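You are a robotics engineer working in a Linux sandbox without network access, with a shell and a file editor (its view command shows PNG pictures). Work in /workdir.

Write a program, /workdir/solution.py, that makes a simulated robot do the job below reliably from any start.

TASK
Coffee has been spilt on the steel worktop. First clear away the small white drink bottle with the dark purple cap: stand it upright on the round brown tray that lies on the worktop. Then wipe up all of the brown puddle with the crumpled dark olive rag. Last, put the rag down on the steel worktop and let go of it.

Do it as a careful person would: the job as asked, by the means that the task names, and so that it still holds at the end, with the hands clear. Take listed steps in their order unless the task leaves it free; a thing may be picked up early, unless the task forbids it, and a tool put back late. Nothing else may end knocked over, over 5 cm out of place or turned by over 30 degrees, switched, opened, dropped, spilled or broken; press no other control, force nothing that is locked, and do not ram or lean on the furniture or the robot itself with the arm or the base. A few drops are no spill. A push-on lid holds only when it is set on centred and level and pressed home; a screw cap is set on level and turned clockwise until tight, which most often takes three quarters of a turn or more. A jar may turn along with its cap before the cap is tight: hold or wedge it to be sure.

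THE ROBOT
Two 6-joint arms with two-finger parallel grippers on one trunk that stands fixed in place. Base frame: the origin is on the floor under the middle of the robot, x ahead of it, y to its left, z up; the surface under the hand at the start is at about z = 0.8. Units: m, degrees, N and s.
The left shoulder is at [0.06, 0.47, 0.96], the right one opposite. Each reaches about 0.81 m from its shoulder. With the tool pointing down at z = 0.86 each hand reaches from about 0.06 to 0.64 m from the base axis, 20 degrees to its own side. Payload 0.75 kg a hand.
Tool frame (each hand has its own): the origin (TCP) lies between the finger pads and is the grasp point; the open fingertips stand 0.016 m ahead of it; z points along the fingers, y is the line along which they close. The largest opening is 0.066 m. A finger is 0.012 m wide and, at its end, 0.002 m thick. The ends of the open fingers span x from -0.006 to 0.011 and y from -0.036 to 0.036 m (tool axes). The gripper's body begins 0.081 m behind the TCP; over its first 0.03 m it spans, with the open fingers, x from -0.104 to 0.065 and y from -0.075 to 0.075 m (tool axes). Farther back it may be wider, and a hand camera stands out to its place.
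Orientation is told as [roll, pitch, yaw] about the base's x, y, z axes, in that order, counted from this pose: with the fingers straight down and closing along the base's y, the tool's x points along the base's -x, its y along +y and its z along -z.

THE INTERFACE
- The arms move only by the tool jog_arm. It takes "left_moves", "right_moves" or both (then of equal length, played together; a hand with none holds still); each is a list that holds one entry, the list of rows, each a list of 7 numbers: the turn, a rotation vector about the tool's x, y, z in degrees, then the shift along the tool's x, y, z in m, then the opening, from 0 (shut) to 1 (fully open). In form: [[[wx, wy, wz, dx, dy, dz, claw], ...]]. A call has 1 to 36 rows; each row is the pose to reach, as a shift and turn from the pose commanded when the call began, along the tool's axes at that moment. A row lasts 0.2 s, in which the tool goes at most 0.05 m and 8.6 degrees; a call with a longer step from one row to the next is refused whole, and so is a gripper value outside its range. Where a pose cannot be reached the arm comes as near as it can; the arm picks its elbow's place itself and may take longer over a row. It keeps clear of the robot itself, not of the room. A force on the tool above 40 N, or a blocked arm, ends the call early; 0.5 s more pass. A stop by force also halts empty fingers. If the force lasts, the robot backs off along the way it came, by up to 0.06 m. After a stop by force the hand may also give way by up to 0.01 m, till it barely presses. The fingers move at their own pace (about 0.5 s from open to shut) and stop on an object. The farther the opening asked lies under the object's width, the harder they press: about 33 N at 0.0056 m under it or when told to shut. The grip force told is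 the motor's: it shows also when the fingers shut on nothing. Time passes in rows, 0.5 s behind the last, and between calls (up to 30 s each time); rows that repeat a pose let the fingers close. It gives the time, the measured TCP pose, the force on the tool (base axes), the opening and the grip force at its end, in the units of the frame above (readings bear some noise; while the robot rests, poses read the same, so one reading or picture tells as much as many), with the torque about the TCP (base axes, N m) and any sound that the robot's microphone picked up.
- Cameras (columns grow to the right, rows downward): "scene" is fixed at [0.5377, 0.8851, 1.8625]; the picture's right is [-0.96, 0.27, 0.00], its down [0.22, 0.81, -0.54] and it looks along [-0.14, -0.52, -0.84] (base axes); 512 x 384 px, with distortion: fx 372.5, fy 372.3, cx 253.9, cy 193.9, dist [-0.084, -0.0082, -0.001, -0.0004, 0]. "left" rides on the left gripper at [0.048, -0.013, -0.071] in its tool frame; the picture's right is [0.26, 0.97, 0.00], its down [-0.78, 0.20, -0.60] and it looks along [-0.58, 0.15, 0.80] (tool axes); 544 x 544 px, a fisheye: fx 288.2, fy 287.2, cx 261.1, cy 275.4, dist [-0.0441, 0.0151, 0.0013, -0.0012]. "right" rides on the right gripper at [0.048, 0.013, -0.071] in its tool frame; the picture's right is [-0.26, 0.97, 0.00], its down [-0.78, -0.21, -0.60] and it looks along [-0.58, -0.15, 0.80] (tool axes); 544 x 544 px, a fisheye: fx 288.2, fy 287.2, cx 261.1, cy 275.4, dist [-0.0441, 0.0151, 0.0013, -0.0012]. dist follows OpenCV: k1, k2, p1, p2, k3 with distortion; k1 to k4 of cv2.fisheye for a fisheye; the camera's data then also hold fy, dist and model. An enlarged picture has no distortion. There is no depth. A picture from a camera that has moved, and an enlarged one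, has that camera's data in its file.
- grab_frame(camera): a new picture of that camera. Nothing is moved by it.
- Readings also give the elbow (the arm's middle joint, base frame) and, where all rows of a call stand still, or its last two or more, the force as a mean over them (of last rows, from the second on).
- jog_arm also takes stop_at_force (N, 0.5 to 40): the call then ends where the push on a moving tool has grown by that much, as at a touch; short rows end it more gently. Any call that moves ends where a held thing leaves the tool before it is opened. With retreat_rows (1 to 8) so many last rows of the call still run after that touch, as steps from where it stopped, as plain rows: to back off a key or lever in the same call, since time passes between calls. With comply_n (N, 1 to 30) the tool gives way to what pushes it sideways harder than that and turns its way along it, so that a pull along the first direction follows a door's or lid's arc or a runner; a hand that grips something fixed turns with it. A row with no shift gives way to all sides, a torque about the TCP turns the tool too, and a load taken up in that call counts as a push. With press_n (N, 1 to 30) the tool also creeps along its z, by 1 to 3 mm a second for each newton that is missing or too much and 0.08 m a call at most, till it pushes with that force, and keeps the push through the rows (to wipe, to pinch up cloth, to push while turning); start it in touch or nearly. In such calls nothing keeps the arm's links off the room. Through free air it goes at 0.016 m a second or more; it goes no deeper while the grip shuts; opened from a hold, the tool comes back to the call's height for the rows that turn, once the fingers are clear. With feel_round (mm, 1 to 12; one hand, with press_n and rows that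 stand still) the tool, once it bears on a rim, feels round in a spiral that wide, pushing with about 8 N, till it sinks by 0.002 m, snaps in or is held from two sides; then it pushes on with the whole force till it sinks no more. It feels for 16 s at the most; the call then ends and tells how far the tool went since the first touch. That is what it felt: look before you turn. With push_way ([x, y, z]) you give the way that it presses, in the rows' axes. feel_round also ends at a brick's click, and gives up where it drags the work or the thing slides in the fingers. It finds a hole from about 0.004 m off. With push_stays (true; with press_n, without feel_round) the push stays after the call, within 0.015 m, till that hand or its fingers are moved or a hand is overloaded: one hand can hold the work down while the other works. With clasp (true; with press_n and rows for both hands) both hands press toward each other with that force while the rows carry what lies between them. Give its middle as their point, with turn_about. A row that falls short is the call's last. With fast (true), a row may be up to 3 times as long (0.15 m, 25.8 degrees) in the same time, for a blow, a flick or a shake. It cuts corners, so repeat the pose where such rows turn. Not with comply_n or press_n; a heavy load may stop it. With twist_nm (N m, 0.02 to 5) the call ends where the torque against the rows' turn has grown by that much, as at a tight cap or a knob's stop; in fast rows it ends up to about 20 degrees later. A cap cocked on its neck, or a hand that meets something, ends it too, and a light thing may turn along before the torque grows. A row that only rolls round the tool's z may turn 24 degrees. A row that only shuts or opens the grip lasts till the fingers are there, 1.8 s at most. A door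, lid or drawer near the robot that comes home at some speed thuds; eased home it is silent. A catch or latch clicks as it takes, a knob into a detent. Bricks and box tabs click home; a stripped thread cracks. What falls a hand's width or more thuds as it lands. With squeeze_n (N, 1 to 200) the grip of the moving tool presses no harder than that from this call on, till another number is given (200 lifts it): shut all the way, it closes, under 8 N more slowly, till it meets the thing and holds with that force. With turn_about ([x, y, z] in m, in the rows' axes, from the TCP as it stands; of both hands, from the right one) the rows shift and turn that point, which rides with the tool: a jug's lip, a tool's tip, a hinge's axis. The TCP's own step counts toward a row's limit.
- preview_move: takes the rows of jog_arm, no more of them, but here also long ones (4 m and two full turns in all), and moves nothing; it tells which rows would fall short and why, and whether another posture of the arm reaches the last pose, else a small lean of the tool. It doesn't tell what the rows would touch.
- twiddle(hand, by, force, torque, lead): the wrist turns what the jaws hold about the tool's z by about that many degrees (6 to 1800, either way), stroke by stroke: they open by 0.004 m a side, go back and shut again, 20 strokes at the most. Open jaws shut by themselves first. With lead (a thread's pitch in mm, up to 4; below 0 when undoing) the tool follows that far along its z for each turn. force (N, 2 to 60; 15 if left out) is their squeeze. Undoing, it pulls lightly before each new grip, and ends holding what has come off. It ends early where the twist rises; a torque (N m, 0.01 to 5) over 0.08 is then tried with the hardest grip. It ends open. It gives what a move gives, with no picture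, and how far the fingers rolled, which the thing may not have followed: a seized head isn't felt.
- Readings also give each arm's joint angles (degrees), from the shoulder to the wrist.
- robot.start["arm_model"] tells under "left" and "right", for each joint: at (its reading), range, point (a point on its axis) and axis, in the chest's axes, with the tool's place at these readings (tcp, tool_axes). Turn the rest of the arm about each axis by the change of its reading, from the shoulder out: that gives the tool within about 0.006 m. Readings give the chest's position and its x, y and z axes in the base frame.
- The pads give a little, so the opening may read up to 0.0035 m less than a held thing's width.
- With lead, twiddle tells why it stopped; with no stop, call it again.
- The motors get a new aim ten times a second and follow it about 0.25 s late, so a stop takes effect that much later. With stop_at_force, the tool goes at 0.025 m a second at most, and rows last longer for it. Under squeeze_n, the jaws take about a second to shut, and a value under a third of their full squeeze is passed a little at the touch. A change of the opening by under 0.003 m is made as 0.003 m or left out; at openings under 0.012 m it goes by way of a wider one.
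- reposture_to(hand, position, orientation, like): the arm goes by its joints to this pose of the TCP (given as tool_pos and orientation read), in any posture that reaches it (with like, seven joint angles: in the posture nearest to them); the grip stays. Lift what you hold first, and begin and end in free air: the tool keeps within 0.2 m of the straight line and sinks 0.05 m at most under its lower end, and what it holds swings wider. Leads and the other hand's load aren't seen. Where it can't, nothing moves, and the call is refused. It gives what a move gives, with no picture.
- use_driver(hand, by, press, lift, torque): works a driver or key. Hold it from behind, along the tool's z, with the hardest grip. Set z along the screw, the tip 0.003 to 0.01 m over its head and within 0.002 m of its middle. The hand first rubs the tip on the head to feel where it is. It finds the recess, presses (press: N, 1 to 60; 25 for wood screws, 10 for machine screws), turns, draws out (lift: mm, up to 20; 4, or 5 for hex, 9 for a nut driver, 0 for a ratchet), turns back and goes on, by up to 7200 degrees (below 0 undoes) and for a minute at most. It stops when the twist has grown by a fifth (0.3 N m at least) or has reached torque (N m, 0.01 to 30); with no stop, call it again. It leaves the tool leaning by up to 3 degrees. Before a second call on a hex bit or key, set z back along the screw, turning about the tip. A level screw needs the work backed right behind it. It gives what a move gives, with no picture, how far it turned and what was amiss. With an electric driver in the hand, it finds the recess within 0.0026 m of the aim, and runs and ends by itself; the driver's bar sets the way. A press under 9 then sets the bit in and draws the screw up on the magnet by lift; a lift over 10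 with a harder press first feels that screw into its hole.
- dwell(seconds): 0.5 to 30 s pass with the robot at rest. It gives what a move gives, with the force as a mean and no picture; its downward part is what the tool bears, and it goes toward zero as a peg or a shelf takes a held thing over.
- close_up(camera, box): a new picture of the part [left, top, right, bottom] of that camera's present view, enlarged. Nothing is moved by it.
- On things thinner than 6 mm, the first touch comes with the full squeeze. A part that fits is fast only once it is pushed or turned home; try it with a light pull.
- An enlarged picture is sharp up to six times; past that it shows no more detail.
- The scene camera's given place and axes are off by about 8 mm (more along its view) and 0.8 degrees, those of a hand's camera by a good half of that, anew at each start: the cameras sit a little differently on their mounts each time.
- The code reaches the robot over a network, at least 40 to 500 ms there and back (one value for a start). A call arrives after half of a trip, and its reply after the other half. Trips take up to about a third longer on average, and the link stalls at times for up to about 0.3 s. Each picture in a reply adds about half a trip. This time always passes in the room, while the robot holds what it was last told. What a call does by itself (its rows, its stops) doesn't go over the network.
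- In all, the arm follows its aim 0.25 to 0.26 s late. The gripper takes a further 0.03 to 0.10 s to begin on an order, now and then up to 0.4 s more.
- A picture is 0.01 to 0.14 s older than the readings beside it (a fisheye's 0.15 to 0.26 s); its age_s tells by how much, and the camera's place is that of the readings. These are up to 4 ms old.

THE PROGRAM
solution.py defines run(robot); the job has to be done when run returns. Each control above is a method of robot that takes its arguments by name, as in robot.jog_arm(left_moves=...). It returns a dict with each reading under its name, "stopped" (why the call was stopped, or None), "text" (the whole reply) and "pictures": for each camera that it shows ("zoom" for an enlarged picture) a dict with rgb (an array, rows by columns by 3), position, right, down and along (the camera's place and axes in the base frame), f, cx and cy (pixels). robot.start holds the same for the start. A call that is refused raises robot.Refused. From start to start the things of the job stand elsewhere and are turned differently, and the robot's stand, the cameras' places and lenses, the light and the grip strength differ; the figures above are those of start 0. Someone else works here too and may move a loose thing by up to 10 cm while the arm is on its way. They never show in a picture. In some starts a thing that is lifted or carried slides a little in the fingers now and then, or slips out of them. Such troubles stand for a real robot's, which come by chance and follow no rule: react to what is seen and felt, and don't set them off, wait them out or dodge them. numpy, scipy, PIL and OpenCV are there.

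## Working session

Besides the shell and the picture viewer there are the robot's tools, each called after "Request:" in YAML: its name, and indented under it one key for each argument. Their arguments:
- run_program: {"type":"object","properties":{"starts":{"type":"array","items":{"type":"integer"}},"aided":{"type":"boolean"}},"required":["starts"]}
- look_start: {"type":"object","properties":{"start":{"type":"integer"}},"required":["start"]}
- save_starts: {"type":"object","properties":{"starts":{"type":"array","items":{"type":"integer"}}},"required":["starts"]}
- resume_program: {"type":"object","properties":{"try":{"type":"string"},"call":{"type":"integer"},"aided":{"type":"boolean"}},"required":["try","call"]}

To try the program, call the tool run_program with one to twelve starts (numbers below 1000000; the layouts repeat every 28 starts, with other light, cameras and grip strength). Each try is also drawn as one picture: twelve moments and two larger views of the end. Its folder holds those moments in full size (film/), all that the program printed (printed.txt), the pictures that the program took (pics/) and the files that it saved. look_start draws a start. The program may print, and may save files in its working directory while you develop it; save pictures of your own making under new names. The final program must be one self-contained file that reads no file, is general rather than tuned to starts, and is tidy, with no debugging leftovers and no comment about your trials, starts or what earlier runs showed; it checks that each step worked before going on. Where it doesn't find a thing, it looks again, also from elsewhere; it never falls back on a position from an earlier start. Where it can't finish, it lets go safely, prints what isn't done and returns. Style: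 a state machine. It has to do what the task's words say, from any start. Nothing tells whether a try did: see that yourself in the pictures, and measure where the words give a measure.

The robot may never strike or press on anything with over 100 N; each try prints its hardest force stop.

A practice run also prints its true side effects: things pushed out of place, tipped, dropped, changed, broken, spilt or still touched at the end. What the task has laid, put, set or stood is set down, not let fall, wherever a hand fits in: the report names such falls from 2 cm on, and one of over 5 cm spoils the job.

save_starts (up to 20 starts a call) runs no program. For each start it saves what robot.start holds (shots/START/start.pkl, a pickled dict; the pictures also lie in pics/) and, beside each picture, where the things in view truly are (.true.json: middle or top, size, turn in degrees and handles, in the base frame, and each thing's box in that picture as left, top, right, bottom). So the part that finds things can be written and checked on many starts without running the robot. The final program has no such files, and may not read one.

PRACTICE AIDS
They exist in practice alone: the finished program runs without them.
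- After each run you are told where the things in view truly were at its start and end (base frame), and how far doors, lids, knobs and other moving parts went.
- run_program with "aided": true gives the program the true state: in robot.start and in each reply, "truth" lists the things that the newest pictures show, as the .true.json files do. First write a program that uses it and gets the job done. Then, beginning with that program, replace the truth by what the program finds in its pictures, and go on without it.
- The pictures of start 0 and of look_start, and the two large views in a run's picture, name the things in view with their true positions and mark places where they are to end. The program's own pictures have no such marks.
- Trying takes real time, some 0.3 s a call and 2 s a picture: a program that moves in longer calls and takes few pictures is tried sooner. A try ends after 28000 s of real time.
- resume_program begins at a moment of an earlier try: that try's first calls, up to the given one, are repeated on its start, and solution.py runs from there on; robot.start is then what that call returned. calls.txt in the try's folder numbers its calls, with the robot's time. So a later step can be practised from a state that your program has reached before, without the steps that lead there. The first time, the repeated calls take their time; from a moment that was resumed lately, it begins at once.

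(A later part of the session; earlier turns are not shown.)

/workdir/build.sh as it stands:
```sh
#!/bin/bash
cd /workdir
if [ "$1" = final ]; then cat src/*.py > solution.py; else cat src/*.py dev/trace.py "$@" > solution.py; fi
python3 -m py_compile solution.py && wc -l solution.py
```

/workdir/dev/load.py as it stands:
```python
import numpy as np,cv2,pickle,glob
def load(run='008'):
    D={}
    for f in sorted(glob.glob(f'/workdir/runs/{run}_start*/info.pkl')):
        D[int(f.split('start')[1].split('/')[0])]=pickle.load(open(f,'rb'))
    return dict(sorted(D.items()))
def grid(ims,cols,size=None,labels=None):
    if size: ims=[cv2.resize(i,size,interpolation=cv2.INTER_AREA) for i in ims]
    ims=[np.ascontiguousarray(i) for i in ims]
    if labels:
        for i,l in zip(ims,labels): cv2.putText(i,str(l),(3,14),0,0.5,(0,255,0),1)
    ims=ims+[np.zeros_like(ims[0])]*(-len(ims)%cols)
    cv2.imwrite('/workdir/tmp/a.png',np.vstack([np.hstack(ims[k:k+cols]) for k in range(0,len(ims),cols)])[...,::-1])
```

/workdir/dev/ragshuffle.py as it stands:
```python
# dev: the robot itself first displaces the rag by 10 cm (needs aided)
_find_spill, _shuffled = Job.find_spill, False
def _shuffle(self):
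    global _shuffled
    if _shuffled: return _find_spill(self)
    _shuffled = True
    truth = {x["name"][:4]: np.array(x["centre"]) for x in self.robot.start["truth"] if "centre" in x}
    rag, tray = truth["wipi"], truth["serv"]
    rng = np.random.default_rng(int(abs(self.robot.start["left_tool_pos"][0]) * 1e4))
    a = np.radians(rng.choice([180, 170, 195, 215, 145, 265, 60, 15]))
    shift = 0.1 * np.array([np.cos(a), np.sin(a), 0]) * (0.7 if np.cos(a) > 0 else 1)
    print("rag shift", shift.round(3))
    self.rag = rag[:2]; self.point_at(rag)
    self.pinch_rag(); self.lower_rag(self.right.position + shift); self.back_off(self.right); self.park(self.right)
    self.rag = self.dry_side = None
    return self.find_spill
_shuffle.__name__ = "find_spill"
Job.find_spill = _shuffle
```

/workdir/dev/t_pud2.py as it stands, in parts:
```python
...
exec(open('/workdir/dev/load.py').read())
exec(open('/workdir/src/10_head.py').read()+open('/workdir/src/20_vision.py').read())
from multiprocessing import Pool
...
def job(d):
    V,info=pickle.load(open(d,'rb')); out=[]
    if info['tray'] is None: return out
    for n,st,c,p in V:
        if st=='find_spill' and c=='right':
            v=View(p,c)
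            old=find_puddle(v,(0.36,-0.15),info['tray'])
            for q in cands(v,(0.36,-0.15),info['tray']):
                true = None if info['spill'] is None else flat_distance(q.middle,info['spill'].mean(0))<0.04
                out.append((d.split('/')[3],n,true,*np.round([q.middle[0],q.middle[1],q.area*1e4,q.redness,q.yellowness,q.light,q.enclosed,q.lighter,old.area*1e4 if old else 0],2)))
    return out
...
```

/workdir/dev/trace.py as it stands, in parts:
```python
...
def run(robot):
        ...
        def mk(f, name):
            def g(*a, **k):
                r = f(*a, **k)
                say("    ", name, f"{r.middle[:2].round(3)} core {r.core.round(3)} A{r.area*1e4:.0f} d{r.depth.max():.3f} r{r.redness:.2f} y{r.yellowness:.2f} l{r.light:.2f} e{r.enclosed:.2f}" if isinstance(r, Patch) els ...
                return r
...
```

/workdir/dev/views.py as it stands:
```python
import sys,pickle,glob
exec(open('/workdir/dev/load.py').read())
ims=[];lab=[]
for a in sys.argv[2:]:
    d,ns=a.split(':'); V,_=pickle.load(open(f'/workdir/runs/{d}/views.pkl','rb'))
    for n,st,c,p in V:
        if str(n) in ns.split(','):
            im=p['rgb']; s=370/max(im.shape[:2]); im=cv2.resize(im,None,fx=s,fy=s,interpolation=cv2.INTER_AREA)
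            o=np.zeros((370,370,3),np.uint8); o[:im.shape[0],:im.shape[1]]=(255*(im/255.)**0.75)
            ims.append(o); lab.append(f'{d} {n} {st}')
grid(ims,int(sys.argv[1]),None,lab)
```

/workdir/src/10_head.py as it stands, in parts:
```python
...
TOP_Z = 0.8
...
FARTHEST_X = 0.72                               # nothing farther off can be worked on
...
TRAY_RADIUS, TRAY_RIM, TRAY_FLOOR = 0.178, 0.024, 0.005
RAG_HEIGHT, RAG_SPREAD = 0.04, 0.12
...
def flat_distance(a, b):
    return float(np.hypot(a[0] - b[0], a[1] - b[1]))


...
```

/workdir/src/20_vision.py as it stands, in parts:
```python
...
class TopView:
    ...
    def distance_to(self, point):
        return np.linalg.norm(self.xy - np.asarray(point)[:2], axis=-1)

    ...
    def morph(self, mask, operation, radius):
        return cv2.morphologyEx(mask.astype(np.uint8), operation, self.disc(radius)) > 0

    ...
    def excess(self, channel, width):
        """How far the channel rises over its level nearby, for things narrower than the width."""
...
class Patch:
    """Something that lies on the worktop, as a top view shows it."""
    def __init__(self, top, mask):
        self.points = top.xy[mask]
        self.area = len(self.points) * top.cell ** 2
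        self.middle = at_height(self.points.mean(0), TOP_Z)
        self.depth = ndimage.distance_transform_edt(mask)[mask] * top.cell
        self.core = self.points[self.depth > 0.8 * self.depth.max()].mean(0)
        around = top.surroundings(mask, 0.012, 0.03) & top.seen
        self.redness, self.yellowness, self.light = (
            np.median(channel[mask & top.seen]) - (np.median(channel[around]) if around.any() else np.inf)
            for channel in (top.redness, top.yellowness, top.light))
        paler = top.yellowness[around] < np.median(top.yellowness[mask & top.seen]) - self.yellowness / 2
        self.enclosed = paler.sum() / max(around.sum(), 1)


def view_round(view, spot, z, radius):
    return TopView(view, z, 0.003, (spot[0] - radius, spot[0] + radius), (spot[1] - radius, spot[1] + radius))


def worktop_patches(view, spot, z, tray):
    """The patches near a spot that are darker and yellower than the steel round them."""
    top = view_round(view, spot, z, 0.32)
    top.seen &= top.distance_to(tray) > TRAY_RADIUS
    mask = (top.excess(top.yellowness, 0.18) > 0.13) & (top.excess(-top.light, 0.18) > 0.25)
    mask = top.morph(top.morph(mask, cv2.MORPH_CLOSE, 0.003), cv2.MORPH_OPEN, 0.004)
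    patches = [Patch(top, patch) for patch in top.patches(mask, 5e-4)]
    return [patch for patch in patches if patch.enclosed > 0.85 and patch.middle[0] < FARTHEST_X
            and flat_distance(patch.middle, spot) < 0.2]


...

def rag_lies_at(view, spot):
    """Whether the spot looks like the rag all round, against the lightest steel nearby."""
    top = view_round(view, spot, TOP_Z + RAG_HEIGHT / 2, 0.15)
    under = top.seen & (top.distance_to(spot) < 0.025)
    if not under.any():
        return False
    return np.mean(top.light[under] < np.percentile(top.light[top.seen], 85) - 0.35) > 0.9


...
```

```bash
cd /workdir; sed -i "s/if info\['tray'\] is None: return out/if info.get('tray') is None: return out/; s/info\['spill'\] is None/info.get('spill') is None/" dev/t_pud2.py; python3 dev/t_pud2.py
```

```text
x y area red yel light enclosed lighter oldarea
79 [[ 0.29 -0.21 32.76  0.25  0.53 -1.02  0.89  0.84 46.8 ]
 [ 0.3  -0.21 54.32  0.27  0.56 -0.99  0.93  0.88 55.64]
 [ 0.33 -0.13 65.43  0.32  0.65 -0.82  1.    1.   66.6 ]
 [ 0.38 -0.07 84.75  0.39  0.77 -0.7   1.    1.   85.45]
 [ 0.39 -0.07 86.13  0.4   0.79 -0.64  1.    1.   89.37]]
51 [[ 0.18 -0.28  5.22  0.02  0.07 -0.96  0.55  0.36 55.44]
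 [ 0.18 -0.27  5.58  0.02  0.11 -0.91  0.56  0.45 55.44]
 [ 0.23 -0.17 10.35  0.1   0.24 -0.3   0.69  0.58 65.61]
 [ 0.25 -0.02 27.99  0.36  1.47  0.53  1.    0.92 84.15]
 [ 0.26  0.01 30.6   0.39  1.52  0.59  1.    0.96 89.37]]
area ratio [0.7  0.88 0.99 1.  ]
024_start78 56 [ 0.22 -0.21 16.11  0.13  0.33 -0.42  0.63  0.64  0.  ]
024_start78 56 [ 0.36 -0.14 60.3   0.27  0.58 -0.69  0.86  0.78  0.  ]
024_start78 58 [ 0.36 -0.14 51.66  0.26  0.4  -0.55  0.8   0.75  0.  ]
024_start78 60 [ 0.22 -0.04 49.86  0.08  0.22 -0.25  0.78  0.71 23.13]
024_start78 60 [ 0.35 -0.13 21.33  0.24  0.5  -0.65  1.    1.   23.13]
024_start78 62 [ 0.2  -0.04 11.43  0.11  0.25  0.23  0.71  0.48  0.  ]
024_start78 62 [ 0.22 -0.19 26.01  0.15  0.38 -0.45  0.71  0.64  0.  ]
024_start78 62 [ 0.36 -0.14 58.95  0.26  0.57 -0.65  0.86  0.78  0.  ]
024_start78 64 [ 0.37 -0.13 68.31  0.3   0.69 -0.81  0.84  0.71  0.  ]
024_start78 68 [ 0.38 -0.12 15.93  0.19  0.4  -0.05  0.68  0.5   0.  ]
024_start79 81 [ 0.32 -0.21 60.57  0.24  0.48 -0.62  0.9   0.9   0.  ]
024_start79 85 [ 0.32 -0.21 62.19  0.21  0.44 -0.57  0.96  0.96 68.31]
024_start79 87 [ 0.32 -0.21 58.86  0.21  0.44 -0.6   0.9   0.9   0.  ]
024_start79 89 [ 0.34 -0.22 23.85  0.23  0.54 -0.67  0.79  0.77  0.  ]
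024_start80 56 [ 0.31 -0.15 39.33  0.15  0.33 -0.49  0.91  0.84  0.  ]
024_start80 58 [ 0.31 -0.13 19.98  0.14  0.32 -0.52  0.89  0.73  0.  ]
024_start80 60 [ 0.31 -0.14 34.47  0.15  0.35 -0.47  0.97  0.93  6.39]
024_start80 62 [ 0.31 -0.14 36.45  0.14  0.31 -0.44  0.92  0.88  0.  ]
024_start81 56 [ 0.23 -0.22 24.57  0.14  0.33 -0.44  0.66  0.56  0.  ]
024_start81 56 [ 0.36 -0.12 29.88  0.12  0.26 -0.39  0.93  0.91  0.  ]
024_start81 58 [ 0.37 -0.11 10.62  0.1   0.22 -0.29  0.78  0.72  0.  ]
024_start81 60 [ 0.23 -0.07 77.31  0.08  0.21 -0.18  0.77  0.58  0.  ]
024_start81 60 [ 0.35 -0.13 10.62  0.12  0.24 -0.32  1.    1.    0.  ]
024_start81 62 [ 0.37 -0.13 30.33  0.14  0.31 -0.47  0.9   0.87  0.  ]
024_start81 66 [ 0.38 -0.11  7.11  0.13  0.28 -0.42  0.72  0.67  0.  ]
024_start83 55 [ 0.32 -0.09 33.66  0.13  0.27 -0.4   0.91  0.86  0.  ]
024_start83 57 [ 0.32 -0.09 33.03  0.12  0.26 -0.38  0.91  0.88  0.  ]
024_start83 59 [ 0.32 -0.1  26.82  0.15  0.35 -0.51  1.    1.    0.  ]
024_start83 61 [ 0.34 -0.1   9.54  0.14  0.31 -0.42  0.78  0.7   0.  ]
024_start84 73 [ 0.33 -0.14 52.65  0.14  0.31 -0.47  0.81  0.78  0.  ]
024_start84 75 [ 0.32 -0.12 40.05  0.13  0.26 -0.4   0.7   0.64  0.  ]
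024_start84 77 [ 0.32 -0.13 38.52  0.16  0.33 -0.46  0.92  0.91  0.  ]
024_start84 77 [ 0.36 -0.19  9.09  0.16  0.33 -0.47  0.77  0.74  0.  ]
024_start84 79 [ 0.34 -0.14 16.47  0.03  0.03  0.12  0.53  0.46  0.  ]
024_start84 79 [ 0.36 -0.19  9.45  0.2   0.46 -0.59  0.73  0.68  0.  ]
false, most puddle-like
018_start50 51 [ 0.22 -0.21 30.6   0.14  0.33 -0.38  0.72  0.66 64.44]
023_start77 81 [ 0.23 -0.2  27.99  0.13  0.31 -0.26  0.74  0.62 55.44]
018_start53 35 [ 0.23 -0.22 26.37  0.13  0.32 -0.33  0.64  0.53 70.11]
019_start61 41 [ 0.26 -0.28  9.09  0.36  1.52 -0.96  1.    0.96 70.2 ]
012_start16 34 [ 0.22 -0.2  23.04  0.13  0.3  -0.4   0.6   0.57 63.99]
012_start41 36 [ 0.23 -0.21 20.88  0.13  0.3  -0.33  0.62  0.51 57.33]
023_start73 95 [ 0.21 -0.19 22.23  0.12  0.28 -0.38  0.61  0.55 68.22]
024_start85 56 [ 0.25 -0.27  6.3   0.39  1.47 -0.91  1.    0.92 63.09]
009_start6 39 [ 0.25 -0.27 12.87  0.16  0.39 -0.49  0.71  0.71 57.33]
018_start49 39 [ 0.21 -0.2  17.91  0.11  0.26 -0.28  0.6   0.55 59.31]
010_start18 36 [ 0.23 -0.23 15.57  0.12  0.28 -0.34  0.62  0.58 68.58]
012_start18 35 [ 0.23 -0.23 15.57  0.12  0.29 -0.35  0.62  0.58 68.22]
023_start62 100 [ 0.25 -0.25 15.21  0.12  0.28 -0.35  0.66  0.67 66.6 ]
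023_start74 84 [ 0.24 -0.23 14.76  0.12  0.28 -0.38  0.61  0.59 84.15]
009_start16 43 [ 0.23 -0.23 10.17  0.15  0.37 -0.5   0.7   0.69 65.34]
010_start18 38 [ 0.22 -0.02 16.56  0.08  0.19 -0.05  0.69  0.53 73.53]
010_start22 38 [ 0.21 -0.2   9.99  0.13  0.3  -0.47  0.68  0.67 69.66]
012_start9 34 [ 0.18 -0.16 13.77  0.09  0.24 -0.29  0.96  0.55 65.43]
019_start58 56 [ 0.18 -0.22  9.45  0.13  0.33 -0.35  0.9   0.59 55.8 ]
012_start18 37 [ 0.23 -0.02 15.21  0.08  0.18 -0.29  0.65  0.56 73.8 ]
023_start74 86 [ 0.23 -0.03 14.49  0.08  0.18 -0.07  0.66  0.54 89.37]
024_start85 56 [ 0.23 -0.06 10.89  0.1   0.2  -0.37  0.78  0.52 63.09]
018_start55 36 [ 0.21 -0.16 10.08  0.1   0.21 -0.51  0.94  0.58 61.65]
023_start77 83 [ 0.24  0.01 13.95  0.07  0.15 -0.07  0.63  0.59 63.  ]
019_start56 43 [ 0.2  -0.2   8.1   0.12  0.28 -0.33  0.91  0.58 67.95]
```

```bash
cd /workdir; python3 - <<'E'
p='src/20_vision.py'; s=open(p).read()
a=s.index("        paler = top.yellowness[around]"); b=s.index("def view_round")
s=s[:a]+'''        # The shares of its surroundings that are clearly less yellow, and clearly lighter.
        self.paler_round, self.lighter_round = (
            np.sum(channel[around] < np.median(channel[mask & top.seen]) - step / 2) / max(around.sum(), 1)
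            for channel, step in ((top.yellowness, self.yellowness), (-top.light, -self.light)))


'''+s[b:]
a=s.index("def worktop_patches"); b=s.index("def rag_lies_at")
s=s[:a]+'''def worktop_patches(view, spot, z, tray, least_tint=0.0):
    """The patches near a spot that are darker and yellower than the steel round them,
    and have at least so much tint for their darkness."""
    top = view_round(view, spot, z, 0.32)
    top.seen &= top.distance_to(tray) > TRAY_RADIUS
    red, yellow, dark = (top.excess(channel, 0.18) for channel in (top.redness, top.yellowness, -top.light))
    mask = (yellow > 0.13) & (dark > 0.25) & (red + yellow > least_tint * dark)
    mask = top.morph(top.morph(mask, cv2.MORPH_CLOSE, 0.003), cv2.MORPH_OPEN, 0.004)
    patches = [Patch(top, patch) for patch in top.patches(mask, 5e-4)]
    return [patch for patch in patches if patch.middle[0] < FARTHEST_X and flat_distance(patch.middle, spot) < 0.2]


def find_puddle(view, spot, tray):
    """The patch with the most coffee near the spot, or None. Coffee tints the steel more than it
    darkens it, which tells it from a rag that lies against it."""
    brown = [patch for patch in worktop_patches(view, spot, TOP_Z, tray, least_tint=0.85)
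             if patch.area > 1e-3 and min(patch.paler_round, patch.lighter_round) > 0.75 and patch.light < -0.3
             and patch.redness > 0.1 and 1.1 < patch.yellowness / patch.redness < 3.2]
    return max(brown, key=lambda patch: patch.area * patch.redness, default=None)


def find_rag(view, spot, tray):
    """The broadest dark olive patch of the rag's size near the spot, or None. Coffee may have browned it."""
    olive = [patch for patch in worktop_patches(view, spot, TOP_Z + RAG_HEIGHT / 2, tray)
             if 0.008 < patch.area < 0.045 and patch.depth.max() > 0.025 and patch.paler_round > 0.85
             and patch.light < -0.45 and patch.yellowness > 0.18 and patch.redness < 0.55 * patch.yellowness]
    return max(olive, key=lambda patch: patch.depth.max(), default=None)


'''+s[b:]
open('/workdir/tmp/old_vision.py','w').write(open(p).read())
open(p,'w').write(s)
E
sed -i 's/e{r.enclosed:.2f}/e{r.paler_round:.2f}/' dev/trace.py
cat > dev/t_pud3.py <<'E'
import sys,pickle,glob
import numpy as np
H=open('/workdir/src/10_head.py').read()
N={};O={}
exec(H+open('/workdir/src/20_vision.py').read(),N); exec(H+open('/workdir/tmp/old_vision.py').read(),O)
from multiprocessing import Pool
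def fmt(p): return None if p is None else (*p.middle[:2].round(3).tolist(),*p.core.round(3).tolist(),int(p.area*1e4))
def job(d):
    V,info=pickle.load(open(d,'rb')); out=[]
    if info.get('tray') is None: return out
    for n,st,c,p in V:
        if c!='right' or p.get('model')!='fisheye': continue
        if st=='find_spill':
            for spot in ((0.36,-0.15),(0.36,0.0),(0.5,-0.25),(0.54,-0.13)):
                out.append(('pud',d.split('/')[3],n,spot,*[fmt(M['find_puddle'](M['View'](p,c),spot,info['tray'])) for M in (O,N)]))
        if st in('locate_rag',) or (st=='find_spill' and '024' in d):
            out.append(('rag',d.split('/')[3],n,None,*[fmt(M['find_rag'](M['View'](p,c),(0.48,-0.13),info['tray'])) for M in (O,N)]))
    return out
with Pool(8) as P: R=sum(P.map(job,sorted(glob.glob('/workdir/runs/*/views.pkl'))),[])
print(len(R))
for r in R:
    o,n=r[4:]
    if (o is None)!=(n is None) or (o and np.hypot(o[0]-n[0],o[1]-n[1])>0.006) or (r[0]=='rag' and r[1].startswith('024')):
        if r[0]=='rag' or r[3]==(0.36,-0.15) or not r[1].startswith('024'): print(r)
E
python3 dev/t_pud3.py
```

```text
622
('pud', '009_start19', 43, (0.36, -0.15), (0.297, -0.082, 0.292, -0.072, 69), (0.292, -0.073, 0.29, -0.07, 55))
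('pud', '009_start19', 43, (0.36, 0.0), (0.297, -0.082, 0.292, -0.072, 69), (0.292, -0.073, 0.29, -0.07, 55))
('pud', '009_start4', 44, (0.36, -0.15), (0.315, -0.133, 0.313, -0.13, 46), (0.307, -0.124, 0.304, -0.122, 32))
('pud', '009_start4', 44, (0.36, 0.0), (0.315, -0.133, 0.313, -0.13, 46), (0.307, -0.124, 0.304, -0.122, 32))
('pud', '012_start41', 38, (0.5, -0.25), (0.534, -0.163, 0.534, -0.162, 6), None)
('pud', '019_start56', 43, (0.5, -0.25), (0.492, -0.205, 0.491, -0.204, 8), None)
('pud', '024_start78', 56, (0.36, -0.15), None, (0.361, -0.14, 0.357, -0.13, 60))
('rag', '024_start78', 56, None, (0.43, -0.113, 0.464, -0.097, 201), (0.43, -0.113, 0.464, -0.097, 201))
('rag', '024_start78', 58, None, (0.425, -0.109, 0.461, -0.094, 201), (0.425, -0.109, 0.461, -0.094, 201))
('rag', '024_start78', 60, None, None, None)
('pud', '024_start78', 62, (0.36, -0.15), None, (0.36, -0.142, 0.356, -0.132, 58))
('rag', '024_start78', 62, None, (0.426, -0.112, 0.462, -0.089, 193), (0.426, -0.112, 0.462, -0.089, 193))
('rag', '024_start78', 64, None, (0.426, -0.119, 0.455, -0.106, 172), (0.426, -0.119, 0.455, -0.106, 172))
('rag', '024_start78', 66, None, (0.464, -0.097, 0.468, -0.097, 135), (0.464, -0.097, 0.468, -0.097, 135))
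('rag', '024_start78', 68, None, (0.46, -0.101, 0.475, -0.092, 163), (0.46, -0.101, 0.475, -0.092, 163))
('pud', '024_start79', 81, (0.36, -0.15), None, (0.322, -0.21, 0.317, -0.203, 60))
('rag', '024_start79', 81, None, (0.405, -0.145, 0.437, -0.126, 216), (0.405, -0.145, 0.437, -0.126, 216))
('rag', '024_start79', 83, None, (0.427, -0.127, 0.445, -0.121, 176), (0.427, -0.127, 0.445, -0.121, 176))
('rag', '024_start79', 85, None, None, None)
('pud', '024_start79', 87, (0.36, -0.15), None, (0.32, -0.212, 0.314, -0.204, 58))
('rag', '024_start79', 87, None, (0.404, -0.136, 0.434, -0.123, 237), (0.404, -0.136, 0.434, -0.123, 237))
('pud', '024_start79', 89, (0.36, -0.15), None, (0.342, -0.22, 0.339, -0.202, 23))
('rag', '024_start79', 89, None, (0.417, -0.124, 0.441, -0.12, 204), (0.417, -0.124, 0.441, -0.12, 204))
('rag', '024_start79', 91, None, (0.467, -0.099, 0.453, -0.113, 119), (0.467, -0.099, 0.453, -0.113, 119))
('rag', '024_start79', 93, None, (0.436, -0.109, 0.447, -0.118, 159), (0.436, -0.109, 0.447, -0.118, 159))
('pud', '024_start80', 56, (0.36, -0.15), None, (0.309, -0.147, 0.309, -0.145, 39))
('rag', '024_start80', 56, None, (0.397, -0.143, 0.428, -0.136, 185), (0.397, -0.143, 0.428, -0.136, 185))
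('rag', '024_start80', 58, None, (0.407, -0.137, 0.43, -0.134, 179), (0.407, -0.137, 0.43, -0.134, 179))
('pud', '024_start80', 60, (0.36, -0.15), (0.363, -0.196, 0.363, -0.195, 6), (0.306, -0.144, 0.305, -0.141, 34))
('rag', '024_start80', 60, None, None, None)
('pud', '024_start80', 62, (0.36, -0.15), None, (0.307, -0.145, 0.307, -0.141, 36))
('rag', '024_start80', 62, None, (0.421, -0.141, 0.427, -0.136, 136), (0.421, -0.141, 0.427, -0.136, 136))
('rag', '024_start80', 64, None, (0.414, -0.141, 0.425, -0.134, 141), (0.414, -0.141, 0.425, -0.134, 141))
('rag', '024_start80', 66, None, None, None)
('rag', '024_start80', 68, None, (0.433, -0.124, 0.435, -0.121, 105), (0.433, -0.124, 0.435, -0.121, 105))
('pud', '024_start81', 56, (0.36, -0.15), None, (0.364, -0.125, 0.362, -0.121, 29))
('rag', '024_start81', 56, None, (0.474, -0.116, 0.48, -0.111, 150), (0.474, -0.116, 0.48, -0.111, 150))
('rag', '024_start81', 58, None, (0.474, -0.113, 0.477, -0.113, 161), (0.474, -0.113, 0.477, -0.113, 161))
('pud', '024_start81', 60, (0.36, -0.15), None, (0.351, -0.133, 0.347, -0.124, 10))
('rag', '024_start81', 60, None, None, None)
('pud', '024_start81', 62, (0.36, -0.15), None, (0.366, -0.132, 0.366, -0.127, 30))
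('rag', '024_start81', 62, None, (0.463, -0.132, 0.467, -0.136, 115), (0.463, -0.132, 0.467, -0.136, 115))
('rag', '024_start81', 64, None, (0.479, -0.11, 0.48, -0.112, 144), (0.479, -0.11, 0.48, -0.112, 144))
('rag', '024_start81', 66, None, (0.476, -0.12, 0.482, -0.115, 145), (0.476, -0.12, 0.482, -0.115, 145))
('rag', '024_start82', 58, None, (0.415, -0.127, 0.451, -0.131, 199), (0.415, -0.127, 0.451, -0.131, 199))
('rag', '024_start82', 60, None, (0.437, -0.132, 0.432, -0.155, 124), (0.437, -0.132, 0.432, -0.155, 124))
('rag', '024_start82', 62, None, (0.451, -0.136, 0.453, -0.135, 128), (0.451, -0.136, 0.453, -0.135, 128))
('rag', '024_start82', 64, None, (0.418, -0.127, 0.454, -0.129, 189), (0.418, -0.127, 0.454, -0.129, 189))
('rag', '024_start82', 66, None, (0.417, -0.126, 0.453, -0.129, 194), (0.417, -0.126, 0.453, -0.129, 194))
('pud', '024_start83', 55, (0.36, -0.15), None, (0.318, -0.094, 0.318, -0.089, 33))
('rag', '024_start83', 55, None, (0.427, -0.087, 0.432, -0.086, 136), (0.427, -0.087, 0.432, -0.086, 136))
('pud', '024_start83', 57, (0.36, -0.15), None, (0.318, -0.087, 0.317, -0.085, 33))
('rag', '024_start83', 57, None, (0.427, -0.081, 0.431, -0.081, 143), (0.427, -0.081, 0.431, -0.081, 143))
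('pud', '024_start83', 59, (0.36, -0.15), None, (0.316, -0.098, 0.316, -0.095, 26))
('rag', '024_start83', 59, None, None, None)
('rag', '024_start83', 61, None, (0.427, -0.095, 0.433, -0.091, 125), (0.427, -0.095, 0.433, -0.091, 125))
('rag', '024_start83', 63, None, (0.436, -0.071, 0.437, -0.071, 108), (0.436, -0.071, 0.437, -0.071, 108))
('rag', '024_start83', 65, None, (0.433, -0.084, 0.434, -0.084, 121), (0.433, -0.084, 0.434, -0.084, 121))
('pud', '024_start84', 73, (0.36, -0.15), None, (0.328, -0.137, 0.321, -0.123, 52))
('rag', '024_start84', 73, None, (0.408, -0.107, 0.434, -0.099, 203), (0.408, -0.107, 0.434, -0.099, 203))
('rag', '024_start84', 75, None, (0.408, -0.102, 0.435, -0.094, 203), (0.408, -0.102, 0.435, -0.094, 203))
('pud', '024_start84', 77, (0.36, -0.15), None, (0.319, -0.131, 0.318, -0.127, 38))
('rag', '024_start84', 77, None, None, None)
('rag', '024_start84', 79, None, (0.424, -0.114, 0.435, -0.11, 158), (0.424, -0.114, 0.435, -0.11, 158))
('rag', '024_start84', 81, None, (0.448, -0.086, 0.447, -0.086, 115), (0.448, -0.086, 0.447, -0.086, 115))
('rag', '024_start84', 83, None, (0.44, -0.1, 0.441, -0.1, 129), (0.44, -0.1, 0.441, -0.1, 129))
('rag', '024_start85', 56, None, (0.603, -0.09, 0.613, -0.086, 94), (0.603, -0.09, 0.613, -0.086, 94))
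('rag', '024_start85', 58, None, (0.613, -0.111, 0.613, -0.115, 150), (0.613, -0.111, 0.613, -0.115, 150))
('rag', '024_start85', 60, None, (0.617, -0.113, 0.614, -0.119, 155), (0.617, -0.113, 0.614, -0.119, 155))
```

```bash
cd /workdir; python3 dev/views.py 2 009_start19:43 009_start4:44; cat src/*.py dev/ragshuffle.py dev/trace.py > solution.py; python3 -m py_compile solution.py
```

```text
(no output)
```

View /workdir/tmp/a.png

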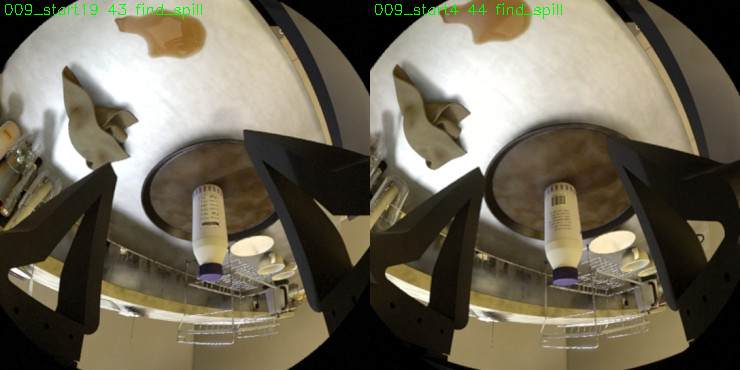

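Request:
run_program:
  starts: [78,79,80,81,83,84]
  aided: true

```text
start 78: the program ran to its end; ended at 209 s after 99 calls; force stops 0; side effects: none; picture: runs/025_start78/film.png
truly, at the start (base frame, m): yoghurt drink bottle middle [0.464, -0.062, 0.893], turned 77.0 degrees; serving tray middle [0.53, 0.18, 0.812], turned -90.0 degrees; wiping rag middle [0.578, -0.125, 0.814], its own corners [[0.513, -0.073, 0.802], [0.602, -0.043, 0.802], [0.583, -0.035, 0.804], [0.509, -0.235, 0.811]], 31% lying open; steel worktop top [0.55, 0.2, 0.8], turned -90.0 degrees; bottle cap middle [0.464, -0.062, 0.98], turned 77.0 degrees; tumbler middle [0.5, -0.92, 0.846], turned -90.0 degrees; bottle cap middle [0.698, -0.668, 1.034], turned -145.0 degrees; bar scale middle [0.556, -0.472, 0.815], turned -82.0 degrees; scale power key middle [0.49, -0.412, 0.823], slid to -0.0 (shut 0.0, open 0.002); lemon juice bottle middle [0.698, -0.668, 0.919], turned -145.0 degrees; blood orange syrup bottle middle [0.678, -0.49, 0.957], turned 20.0 degrees; bottle cap middle [0.678, -0.49, 1.106], turned 20.0 degrees
truly, at the end (base frame, m): yoghurt drink bottle middle [0.512, 0.141, 0.898], turned 94.0 degrees; serving tray middle [0.53, 0.18, 0.812], turned -90.0 degrees; wiping rag middle [0.571, -0.153, 0.814], its own corners [[0.528, -0.095, 0.802], [0.586, -0.074, 0.802], [0.557, -0.073, 0.802], [0.531, -0.181, 0.802]], 27% lying open; steel worktop top [0.55, 0.2, 0.8], turned -90.0 degrees; scale power key middle [0.49, -0.412, 0.823], slid to -0.0 (shut 0.0, open 0.002); scale tare key middle [0.509, -0.547, 0.823], slid to -0.0 (shut 0.0, open 0.002); coffee cup middle [0.361, 0.713, 0.834], turned -178.0 degrees; bar scale middle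 [0.556, -0.472, 0.815], turned -82.0 degrees; bottle cap middle [0.678, -0.49, 1.106], turned 20.0 degrees; coffee cup middle [0.558, 0.578, 0.834], turned -117.0 degrees; saucer middle [0.57, 0.439, 0.81], turned -90.0 degrees; bottle cap middle [0.512, 0.141, 0.985], turned 94.0 degrees; blood orange syrup bottle middle [0.678, -0.49, 0.957], turned 20.0 degrees
truly, parts that move: scale power key slides from 0 (shut) to 2 (open) mm: -0 at the start, -0 to -0 on the way, -0 at the end; scale tare key slides from 0 (shut) to 2 (open) mm: -0 at the start, -0 to -0 on the way, -0 at the end
rag shift [-0.098  0.017  0.   ]
Done: the bottle stands on the tray, the puddle is wiped up, the rag is put down.
find_bott@0 choose_ca@6 hover_by_@6 grasp_cap@8 carry_bot@14 set_bottl@22 check_bot@28 find_spil@32 pinch_rag@33 find_spil@54 locate_ra@56 pinch_rag@60 wipe@72 put_rag_d@83 check_wor@91 t 209.2

start 79: the program ran to its end; ended at 235 s after 101 calls; force stops 0; side effects: none; picture: runs/025_start79/film.png
truly, at the start (base frame, m): yoghurt drink bottle middle [0.395, -0.094, 0.893], turned 92.0 degrees; serving tray middle [0.48, 0.13, 0.812], turned -90.0 degrees; wiping rag middle [0.528, -0.175, 0.814], its own corners [[0.463, -0.123, 0.802], [0.552, -0.093, 0.802], [0.533, -0.085, 0.804], [0.459, -0.285, 0.811]], 31% lying open; steel worktop top [0.5, 0.15, 0.8], turned -90.0 degrees; bottle cap middle [0.395, -0.094, 0.98], turned 93.0 degrees; scale power key middle [0.44, -0.462, 0.823], slid to -0.0 (shut 0.0, open 0.002); saucer middle [0.52, 0.389, 0.81], turned -90.0 degrees; mint sprig middle [0.673, -0.283, 0.837], turned -90.0 degrees; ribbed glass middle [0.673, -0.283, 0.836], turned -90.0 degrees; bottle cap middle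 [0.686, -0.353, 0.949], turned -110.0 degrees; bar spoon middle [0.736, -0.225, 0.959], turned 132.0 degrees; steel muddler middle [0.719, -0.254, 0.883], turned -90.0 degrees
truly, at the end (base frame, m): yoghurt drink bottle middle [0.472, 0.11, 0.898], turned 109.0 degrees; serving tray middle [0.48, 0.13, 0.812], turned -90.0 degrees; wiping rag middle [0.46, -0.168, 0.812], its own corners [[0.393, -0.133, 0.802], [0.454, -0.077, 0.802], [0.438, -0.086, 0.806], [0.395, -0.196, 0.802]], 30% lying open; steel worktop top [0.5, 0.15, 0.8], turned -90.0 degrees; scale power key middle [0.44, -0.462, 0.823], slid to -0.0 (shut 0.0, open 0.002); coffee cup middle [0.311, 0.663, 0.834], turned -178.0 degrees; scale tare key middle [0.459, -0.597, 0.823], slid to -0.0 (shut 0.0, open 0.002); bottle cap middle [0.628, -0.54, 1.106], turned 20.0 degrees; coffee cup middle [0.508, 0.528, 0.834], turned -117.0 degrees; bar scale middle [0.506, -0.522, 0.815], turned -82.0 degrees; bottle cap middle [0.664, -0.446, 1.034], turned -98.0 degrees; saucer middle [0.52, 0.389, 0.81], turned -90.0 degrees; blood orange syrup bottle middle [0.628, -0.54, 0.957], turned 20.0 degrees; coffee cup middle [0.495, 0.698, 0.834], turned -156.0 degrees; bottle cap middle [0.472, 0.11, 0.985], turned 109.0 degrees; coconut milk bottle middle [0.664, -0.446, 0.919], turned -98.0 degrees
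truly, parts that move: scale power key slides from 0 (shut) to 2 (open) mm: -0 at the start, -0 to -0 on the way, -0 at the end; scale tare key slides from 0 (shut) to 2 (open) mm: -0 at the start, -0 to -0 on the way, -0 at the end
rag shift [-0.082  0.057  0.   ]
Done: the bottle stands on the tray, the puddle is wiped up, the rag is put down.
find_bott@0 choose_ca@6 hover_by_@6 grasp_cap@8 carry_bot@15 set_bottl@23 check_bot@29 find_spil@33 pinch_rag@34 find_spil@55 locate_ra@59 pinch_rag@63 wipe@75 put_rag_d@85 check_wor@93 t 235.0

start 80: the program ran to its end; ended at 253 s after 119 calls; force stops 0; side effects: none; picture: runs/025_start80/film.png
truly, at the start (base frame, m): yoghurt drink bottle middle [0.416, -0.056, 0.893], turned 82.0 degrees; serving tray middle [0.567, 0.174, 0.812], turned 90.0 degrees; wiping rag middle [0.528, -0.125, 0.814], its own corners [[0.463, -0.073, 0.802], [0.552, -0.043, 0.802], [0.533, -0.036, 0.804], [0.459, -0.235, 0.811]], 31% lying open; steel worktop top [0.5, 0.2, 0.8], turned -90.0 degrees; bottle cap middle [0.416, -0.056, 0.98], turned 82.0 degrees; saucer middle [0.521, 0.439, 0.81], turned -90.0 degrees
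truly, at the end (base frame, m): yoghurt drink bottle middle [0.564, 0.193, 0.898], turned 118.0 degrees; serving tray middle [0.568, 0.175, 0.812], turned 90.0 degrees; wiping rag middle [0.529, -0.121, 0.814], its own corners [[0.516, -0.086, 0.802], [0.527, -0.033, 0.802], [0.513, -0.038, 0.804], [0.469, -0.159, 0.802]], 25% lying open; steel worktop top [0.5, 0.2, 0.8], turned -90.0 degrees; scale power key middle [0.44, -0.413, 0.823], slid to -0.0 (shut 0.0, open 0.002); scale tare key middle [0.459, -0.547, 0.823], slid to -0.0 (shut 0.0, open 0.002); bottle cap middle [0.628, -0.49, 1.106], turned 20.0 degrees; bar scale middle [0.506, -0.472, 0.815], turned -82.0 degrees; coffee cup middle [0.311, 0.713, 0.834], turned -178.0 degrees; coffee cup middle [0.508, 0.578, 0.834], turned -117.0 degrees; saucer middle [0.521, 0.439, 0.81], turned -90.0 degrees; blood orange syrup bottle middle [0.628, -0.49, 0.957], turned 20.0 degrees; bottle cap middle [0.664, -0.396, 1.034], turned -98.0 degrees; bottle cap middle [0.564, 0.193, 0.985], turned 118.0 degrees; bottle cap middle [0.648, -0.668, 1.034], turned -145.0 degrees; coconut milk bottle middle [0.664, -0.396, 0.919], turned -98.0 degrees
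truly, parts that move: scale power key slides from 0 (shut) to 2 (open) mm: -0 at the start, -0 to -0 on the way, -0 at the end; scale tare key slides from 0 (shut) to 2 (open) mm: -0 at the start, -0 to -0 on the way, -0 at the end
STOP 18 carry_bottle stopped in row 8 (left hand): the held thing left the tool; the commanded pose is now the 
rag shift [-0.1  0.   0. ]
Done: the bottle stands on the tray, the puddle is wiped up, the rag is put down.
find_bott@0 choose_ca@5 hover_by_@5 grasp_cap@7 carry_bot@13 recover_b@18 find_bott@21 choose_ca@24 hover_by_@24 grasp_cap@26 carry_bot@32 set_bottl@41 check_bot@46 find_spil@50 pinch_rag@51 find_spil@72 locate_ra@76 pinch_rag@82 wipe@94 put_rag_d@103 check_wor@111 t 252.8

start 81: the program ran to its end; ended at 200 s after 104 calls; force stops 0; side effects: none; picture: runs/025_start81/film.png
truly, at the start (base frame, m): yoghurt drink bottle middle [0.435, -0.048, 0.893], turned 89.0 degrees; serving tray middle [0.53, 0.18, 0.812], turned -90.0 degrees; wiping rag middle [0.578, -0.125, 0.814], its own corners [[0.513, -0.073, 0.802], [0.602, -0.043, 0.802], [0.583, -0.035, 0.804], [0.509, -0.235, 0.811]], 31% lying open; steel worktop top [0.55, 0.2, 0.8], turned -90.0 degrees; bottle cap middle [0.435, -0.048, 0.98], turned 89.0 degrees; scale power key middle [0.49, -0.412, 0.823], slid to -0.0 (shut 0.0, open 0.002); bottle cap middle [0.736, -0.303, 0.949], turned -110.0 degrees; bar scale middle [0.556, -0.472, 0.815], turned -82.0 degrees; mint sprig middle [0.723, -0.233, 0.837], turned -90.0 degrees; bottle cap middle [0.714, -0.396, 1.034], turned -98.0 degrees; ribbed glass middle [0.723, -0.233, 0.836], turned -90.0 degrees; squeeze bottle middle [0.736, -0.303, 0.869], turned -110.0 degrees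; coconut milk bottle middle [0.714, -0.396, 0.919], turned -98.0 degrees; steel muddler middle [0.769, -0.204, 0.883], turned -90.0 degrees; bar spoon middle [0.786, -0.175, 0.959], turned 132.0 degrees; scale tare key middle [0.509, -0.547, 0.823], slid to -0.0 (shut 0.0, open 0.002)
truly, at the end (base frame, m): yoghurt drink bottle middle [0.492, 0.204, 0.898], turned 110.0 degrees; serving tray middle [0.53, 0.18, 0.812], turned -90.0 degrees; wiping rag middle [0.575, -0.121, 0.814], its own corners [[0.541, -0.093, 0.802], [0.578, -0.032, 0.802], [0.558, -0.041, 0.803], [0.516, -0.165, 0.802]], 26% lying open; steel worktop top [0.55, 0.2, 0.8], turned -90.0 degrees; scale power key middle [0.49, -0.412, 0.823], slid to -0.0 (shut 0.0, open 0.002); bottle cap middle [0.492, 0.204, 0.985], turned 110.0 degrees; scale tare key middle [0.509, -0.547, 0.823], slid to -0.0 (shut 0.0, open 0.002); coffee cup middle [0.361, 0.713, 0.834], turned -178.0 degrees; bar scale middle [0.556, -0.472, 0.815], turned -82.0 degrees; bottle cap middle [0.678, -0.49, 1.106], turned 20.0 degrees; coffee cup middle [0.558, 0.578, 0.834], turned -117.0 degrees; saucer middle [0.57, 0.439, 0.81], turned -90.0 degrees; blood orange syrup bottle middle [0.678, -0.49, 0.957], turned 20.0 degrees
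truly, parts that move: scale power key slides from 0 (shut) to 2 (open) mm: -0 at the start, -0 to -0 on the way, -0 at the end; scale tare key slides from 0 (shut) to 2 (open) mm: -0 at the start, -0 to -0 on the way, -0 at the end
rag shift [-0.1  0.   0. ]
Done: the bottle stands on the tray, the puddle is wiped up, the rag is put down.
find_bott@0 choose_ca@5 hover_by_@5 grasp_cap@7 carry_bot@20 set_bottl@29 check_bot@35 find_spil@39 pinch_rag@40 find_spil@61 locate_ra@63 pinch_rag@67 wipe@78 put_rag_d@87 check_wor@96 t 200.3

start 83: the program ran to its end; ended at 230 s after 98 calls; force stops 0; side effects: none; picture: runs/025_start83/film.png
truly, at the start (base frame, m): yoghurt drink bottle middle [0.413, -0.038, 0.893], turned 96.0 degrees; serving tray middle [0.474, 0.216, 0.812], turned 87.0 degrees; wiping rag middle [0.528, -0.075, 0.814], its own corners [[0.463, -0.023, 0.802], [0.552, 0.007, 0.802], [0.533, 0.014, 0.804], [0.459, -0.185, 0.811]], 31% lying open; steel worktop top [0.5, 0.25, 0.8], turned -90.0 degrees; bottle cap middle [0.413, -0.038, 0.98], turned 96.0 degrees; saucer middle [0.521, 0.489, 0.81], turned -90.0 degrees
truly, at the end (base frame, m): yoghurt drink bottle middle [0.469, 0.161, 0.898], turned 112.0 degrees; serving tray middle [0.474, 0.216, 0.812], turned 87.0 degrees; wiping rag middle [0.542, -0.116, 0.815], its own corners [[0.506, -0.095, 0.802], [0.546, -0.03, 0.802], [0.529, -0.032, 0.803], [0.485, -0.152, 0.802]], 25% lying open; steel worktop top [0.5, 0.25, 0.8], turned -90.0 degrees; scale tare key middle [0.459, -0.497, 0.823], slid to -0.0 (shut 0.0, open 0.002); scale power key middle [0.44, -0.363, 0.823], slid to -0.0 (shut 0.0, open 0.002); bottle cap middle [0.628, -0.44, 1.106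], turned 20.0 degrees; bar scale middle [0.506, -0.422, 0.815], turned -82.0 degrees; saucer middle [0.521, 0.489, 0.81], turned -90.0 degrees; bottle cap middle [0.469, 0.161, 0.985], turned 112.0 degrees; coffee cup middle [0.508, 0.628, 0.834], turned -117.0 degrees; coffee cup middle [0.311, 0.763, 0.834], turned -178.0 degrees; blood orange syrup bottle middle [0.628, -0.44, 0.957], turned 20.0 degrees; bottle cap middle [0.648, -0.618, 1.034], turned -145.0 degrees; bottle cap middle [0.664, -0.346, 1.034], turned -98.0 degrees; bottle cap middle [0.72, -0.462, 1.081], turned -140.0 degrees
truly, parts that move: scale power key slides from 0 (shut) to 2 (open) mm: -0 at the start, -0 to -0 on the way, -0 at the end; scale tare key slides from 0 (shut) to 2 (open) mm: -0 at the start, -0 to -0 on the way, -0 at the end
rag shift [-0.1  0.   0. ]
Done: the bottle stands on the tray, the puddle is wiped up, the rag is put down.
find_bott@0 choose_ca@5 hover_by_@5 grasp_cap@7 carry_bot@13 set_bottl@21 check_bot@27 find_spil@31 pinch_rag@32 find_spil@53 locate_ra@57 pinch_rag@61 wipe@73 put_rag_d@82 check_wor@90 t 229.8

start 84: the program ran to its end; ended at 217 s after 111 calls; force stops 0; side effects: none; picture: runs/025_start84/film.png
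truly, at the start (base frame, m): yoghurt drink bottle middle [0.405, -0.054, 0.893], turned -156.0 degrees; serving tray middle [0.48, 0.18, 0.812], turned -90.0 degrees; wiping rag middle [0.528, -0.125, 0.814], its own corners [[0.463, -0.073, 0.802], [0.552, -0.043, 0.802], [0.533, -0.035, 0.804], [0.459, -0.235, 0.811]], 31% lying open; steel worktop top [0.5, 0.2, 0.8], turned -90.0 degrees; bottle cap middle [0.405, -0.054, 0.98], turned -155.0 degrees; scale power key middle [0.44, -0.412, 0.823], slid to -0.0 (shut 0.0, open 0.002); saucer middle [0.52, 0.439, 0.81], turned -90.0 degrees; bottle cap middle [0.686, -0.303, 0.949], turned -110.0 degrees; mint sprig middle [0.673, -0.233, 0.837], turned -90.0 degrees; ribbed glass middle [0.673, -0.233, 0.836], turned -90.0 degrees; bar spoon middle [0.736, -0.175, 0.959], turned 132.0 degrees; bottle cap middle [0.664, -0.396, 1.034], turned -98.0 degrees; steel muddler middle [0.719, -0.204, 0.883], turned -90.0 degrees; squeeze bottle middle [0.686, -0.303, 0.869], turned -110.0 degrees; bar scale middle [0.506, -0.472, 0.815], turned -82.0 degrees; coconut milk bottle middle [0.664, -0.396, 0.919], turned -98.0 degrees
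truly, at the end (base frame, m): yoghurt drink bottle middle [0.455, 0.166, 0.898], turned -138.0 degrees; serving tray middle [0.48, 0.18, 0.812], turned -90.0 degrees; wiping rag middle [0.539, -0.121, 0.814], its own corners [[0.509, -0.099, 0.802], [0.539, -0.034, 0.802], [0.529, -0.034, 0.804], [0.478, -0.156, 0.802]], 26% lying open; steel worktop top [0.5, 0.2, 0.8], turned -90.0 degrees; scale power key middle [0.44, -0.412, 0.823], slid to -0.0 (shut 0.0, open 0.002); scale tare key middle [0.459, -0.547, 0.823], slid to -0.0 (shut 0.0, open 0.002); bottle cap middle [0.628, -0.49, 1.106], turned 20.0 degrees; bar scale middle [0.506, -0.472, 0.815], turned -82.0 degrees; coffee cup middle [0.311, 0.713, 0.834], turned -178.0 degrees; bottle cap middle [0.455, 0.166, 0.985], turned -138.0 degrees; coffee cup middle [0.508, 0.578, 0.834], turned -117.0 degrees; saucer middle [0.52, 0.439, 0.81], turned -90.0 degrees; blood orange syrup bottle middle [0.628, -0.49, 0.957], turned 20.0 degrees; bottle cap middle [0.664, -0.396, 1.034], turned -98.0 degrees; bottle cap middle [0.648, -0.668, 1.034], turned -145.0 degrees; coconut milk bottle middle [0.664, -0.396, 0.919], turned -98.0 degrees
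truly, parts that move: scale power key slides from 0 (shut) to 2 (open) mm: -0 at the start, -0 to -0 on the way, -0 at the end; scale tare key slides from 0 (shut) to 2 (open) mm: -0 at the start, -0 to -0 on the way, -0 at the end
rag shift [-0.098  0.017  0.   ]
Done: the bottle stands on the tray, the puddle is wiped up, the rag is put down.
find_bott@0 choose_ca@6 hover_by_@6 grasp_cap@8 carry_bot@22 set_bottl@30 check_bot@36 find_spil@40 pinch_rag@41 find_spil@62 locate_ra@66 pinch_rag@72 wipe@84 put_rag_d@94 check_wor@103 t 216.8
```

```bash
cd /workdir; cat dev/endview.py; python3 dev/endview.py 025 6; awk 'length>120{print FILENAME": "FNR": "length}' src/*.py
```

```text
import sys,glob
exec(open('/workdir/dev/load.py').read())
ims=[];lab=[]
for d in sorted(glob.glob(f'/workdir/runs/{sys.argv[1]}_start*')):
    fs=sorted(glob.glob(d+'/pics/*.png')); z=[i for i,f in enumerate(fs) if 'zoom' in f]
    if not z: continue
    for f in fs[z[-1]-1:z[-1]+1]:
        ims.append(np.uint8(255*(cv2.imread(f)[...,::-1]/255.)**0.8)); lab.append(d.split('start')[1])
grid(ims,int(sys.argv[2]) if len(sys.argv)>2 else 4,(330,330),lab)
```

View /workdir/tmp/a.png

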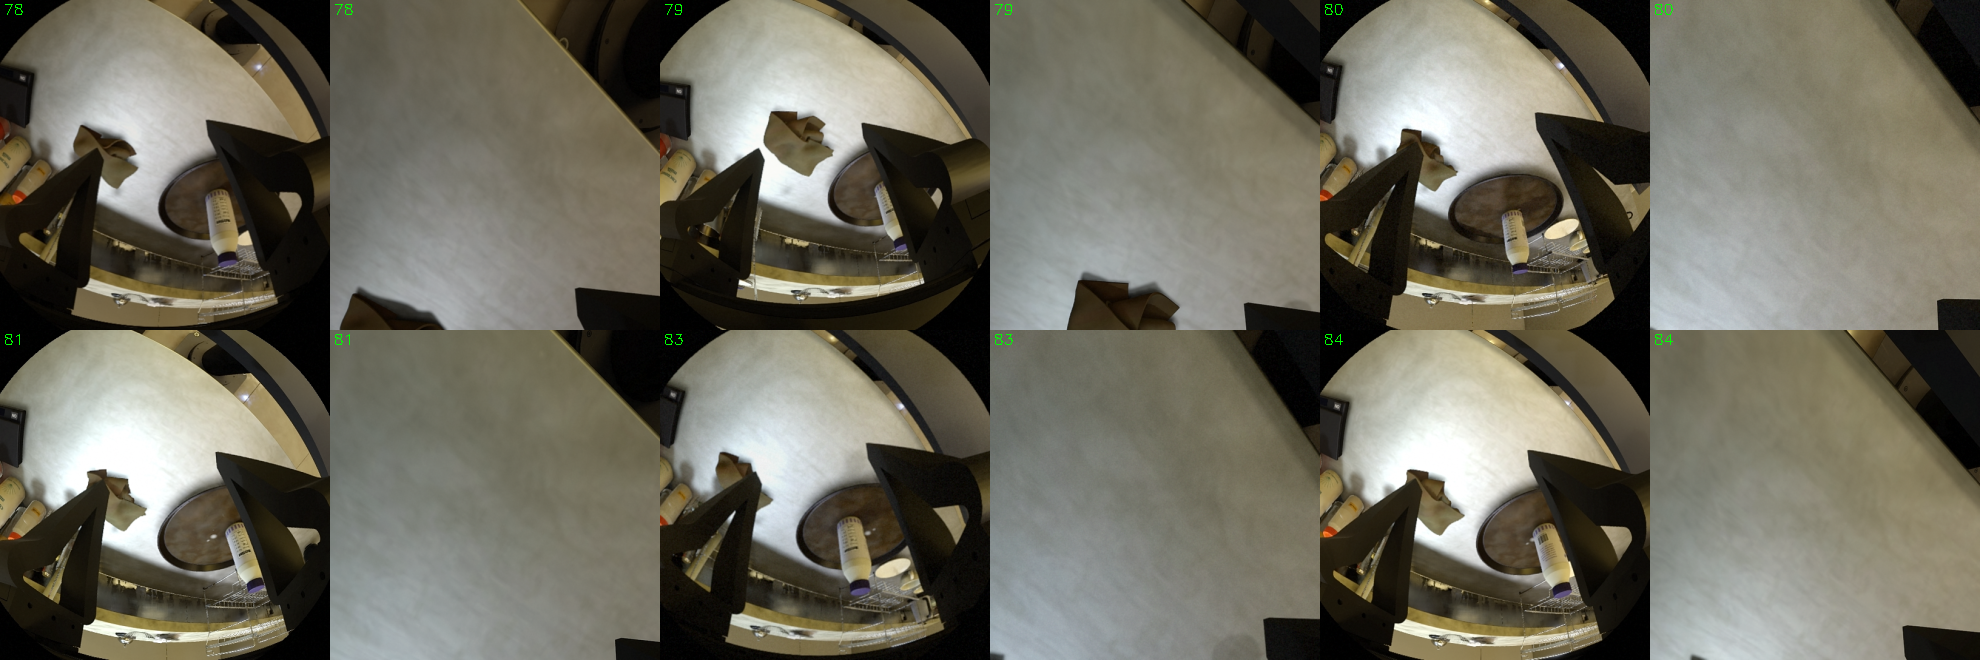

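```bash
cd /workdir; ./build.sh final; python3 -m pyflakes solution.py 2>&1 | head; python3 - <<'E'
import ast,re,collections
s=open('/workdir/solution.py').read(); t=ast.parse(s)
names=set()
for n in ast.walk(t):
    if isinstance(n,(ast.FunctionDef,ast.ClassDef)): names.add(n.name)
    if isinstance(n,ast.Name) and isinstance(n.ctx,ast.Store): names.add(n.id)
    if isinstance(n,ast.Attribute) and isinstance(n.ctx,ast.Store): names.add(n.attr)
    if isinstance(n,ast.alias): names.add(n.asname or n.name)
print([n for n in names if len(re.findall(r'\b'+n+r'\b',s))<2])
print(re.findall(r'.*(?:truth|open\(|pickle|debug|TODO).*',s))
E
md5sum solution.py
```

```text
910 solution.py
python3.13: No module named pyflakes
[]
[]
ae89ee85dc544d0b58517da23b6181ff  solution.py
```

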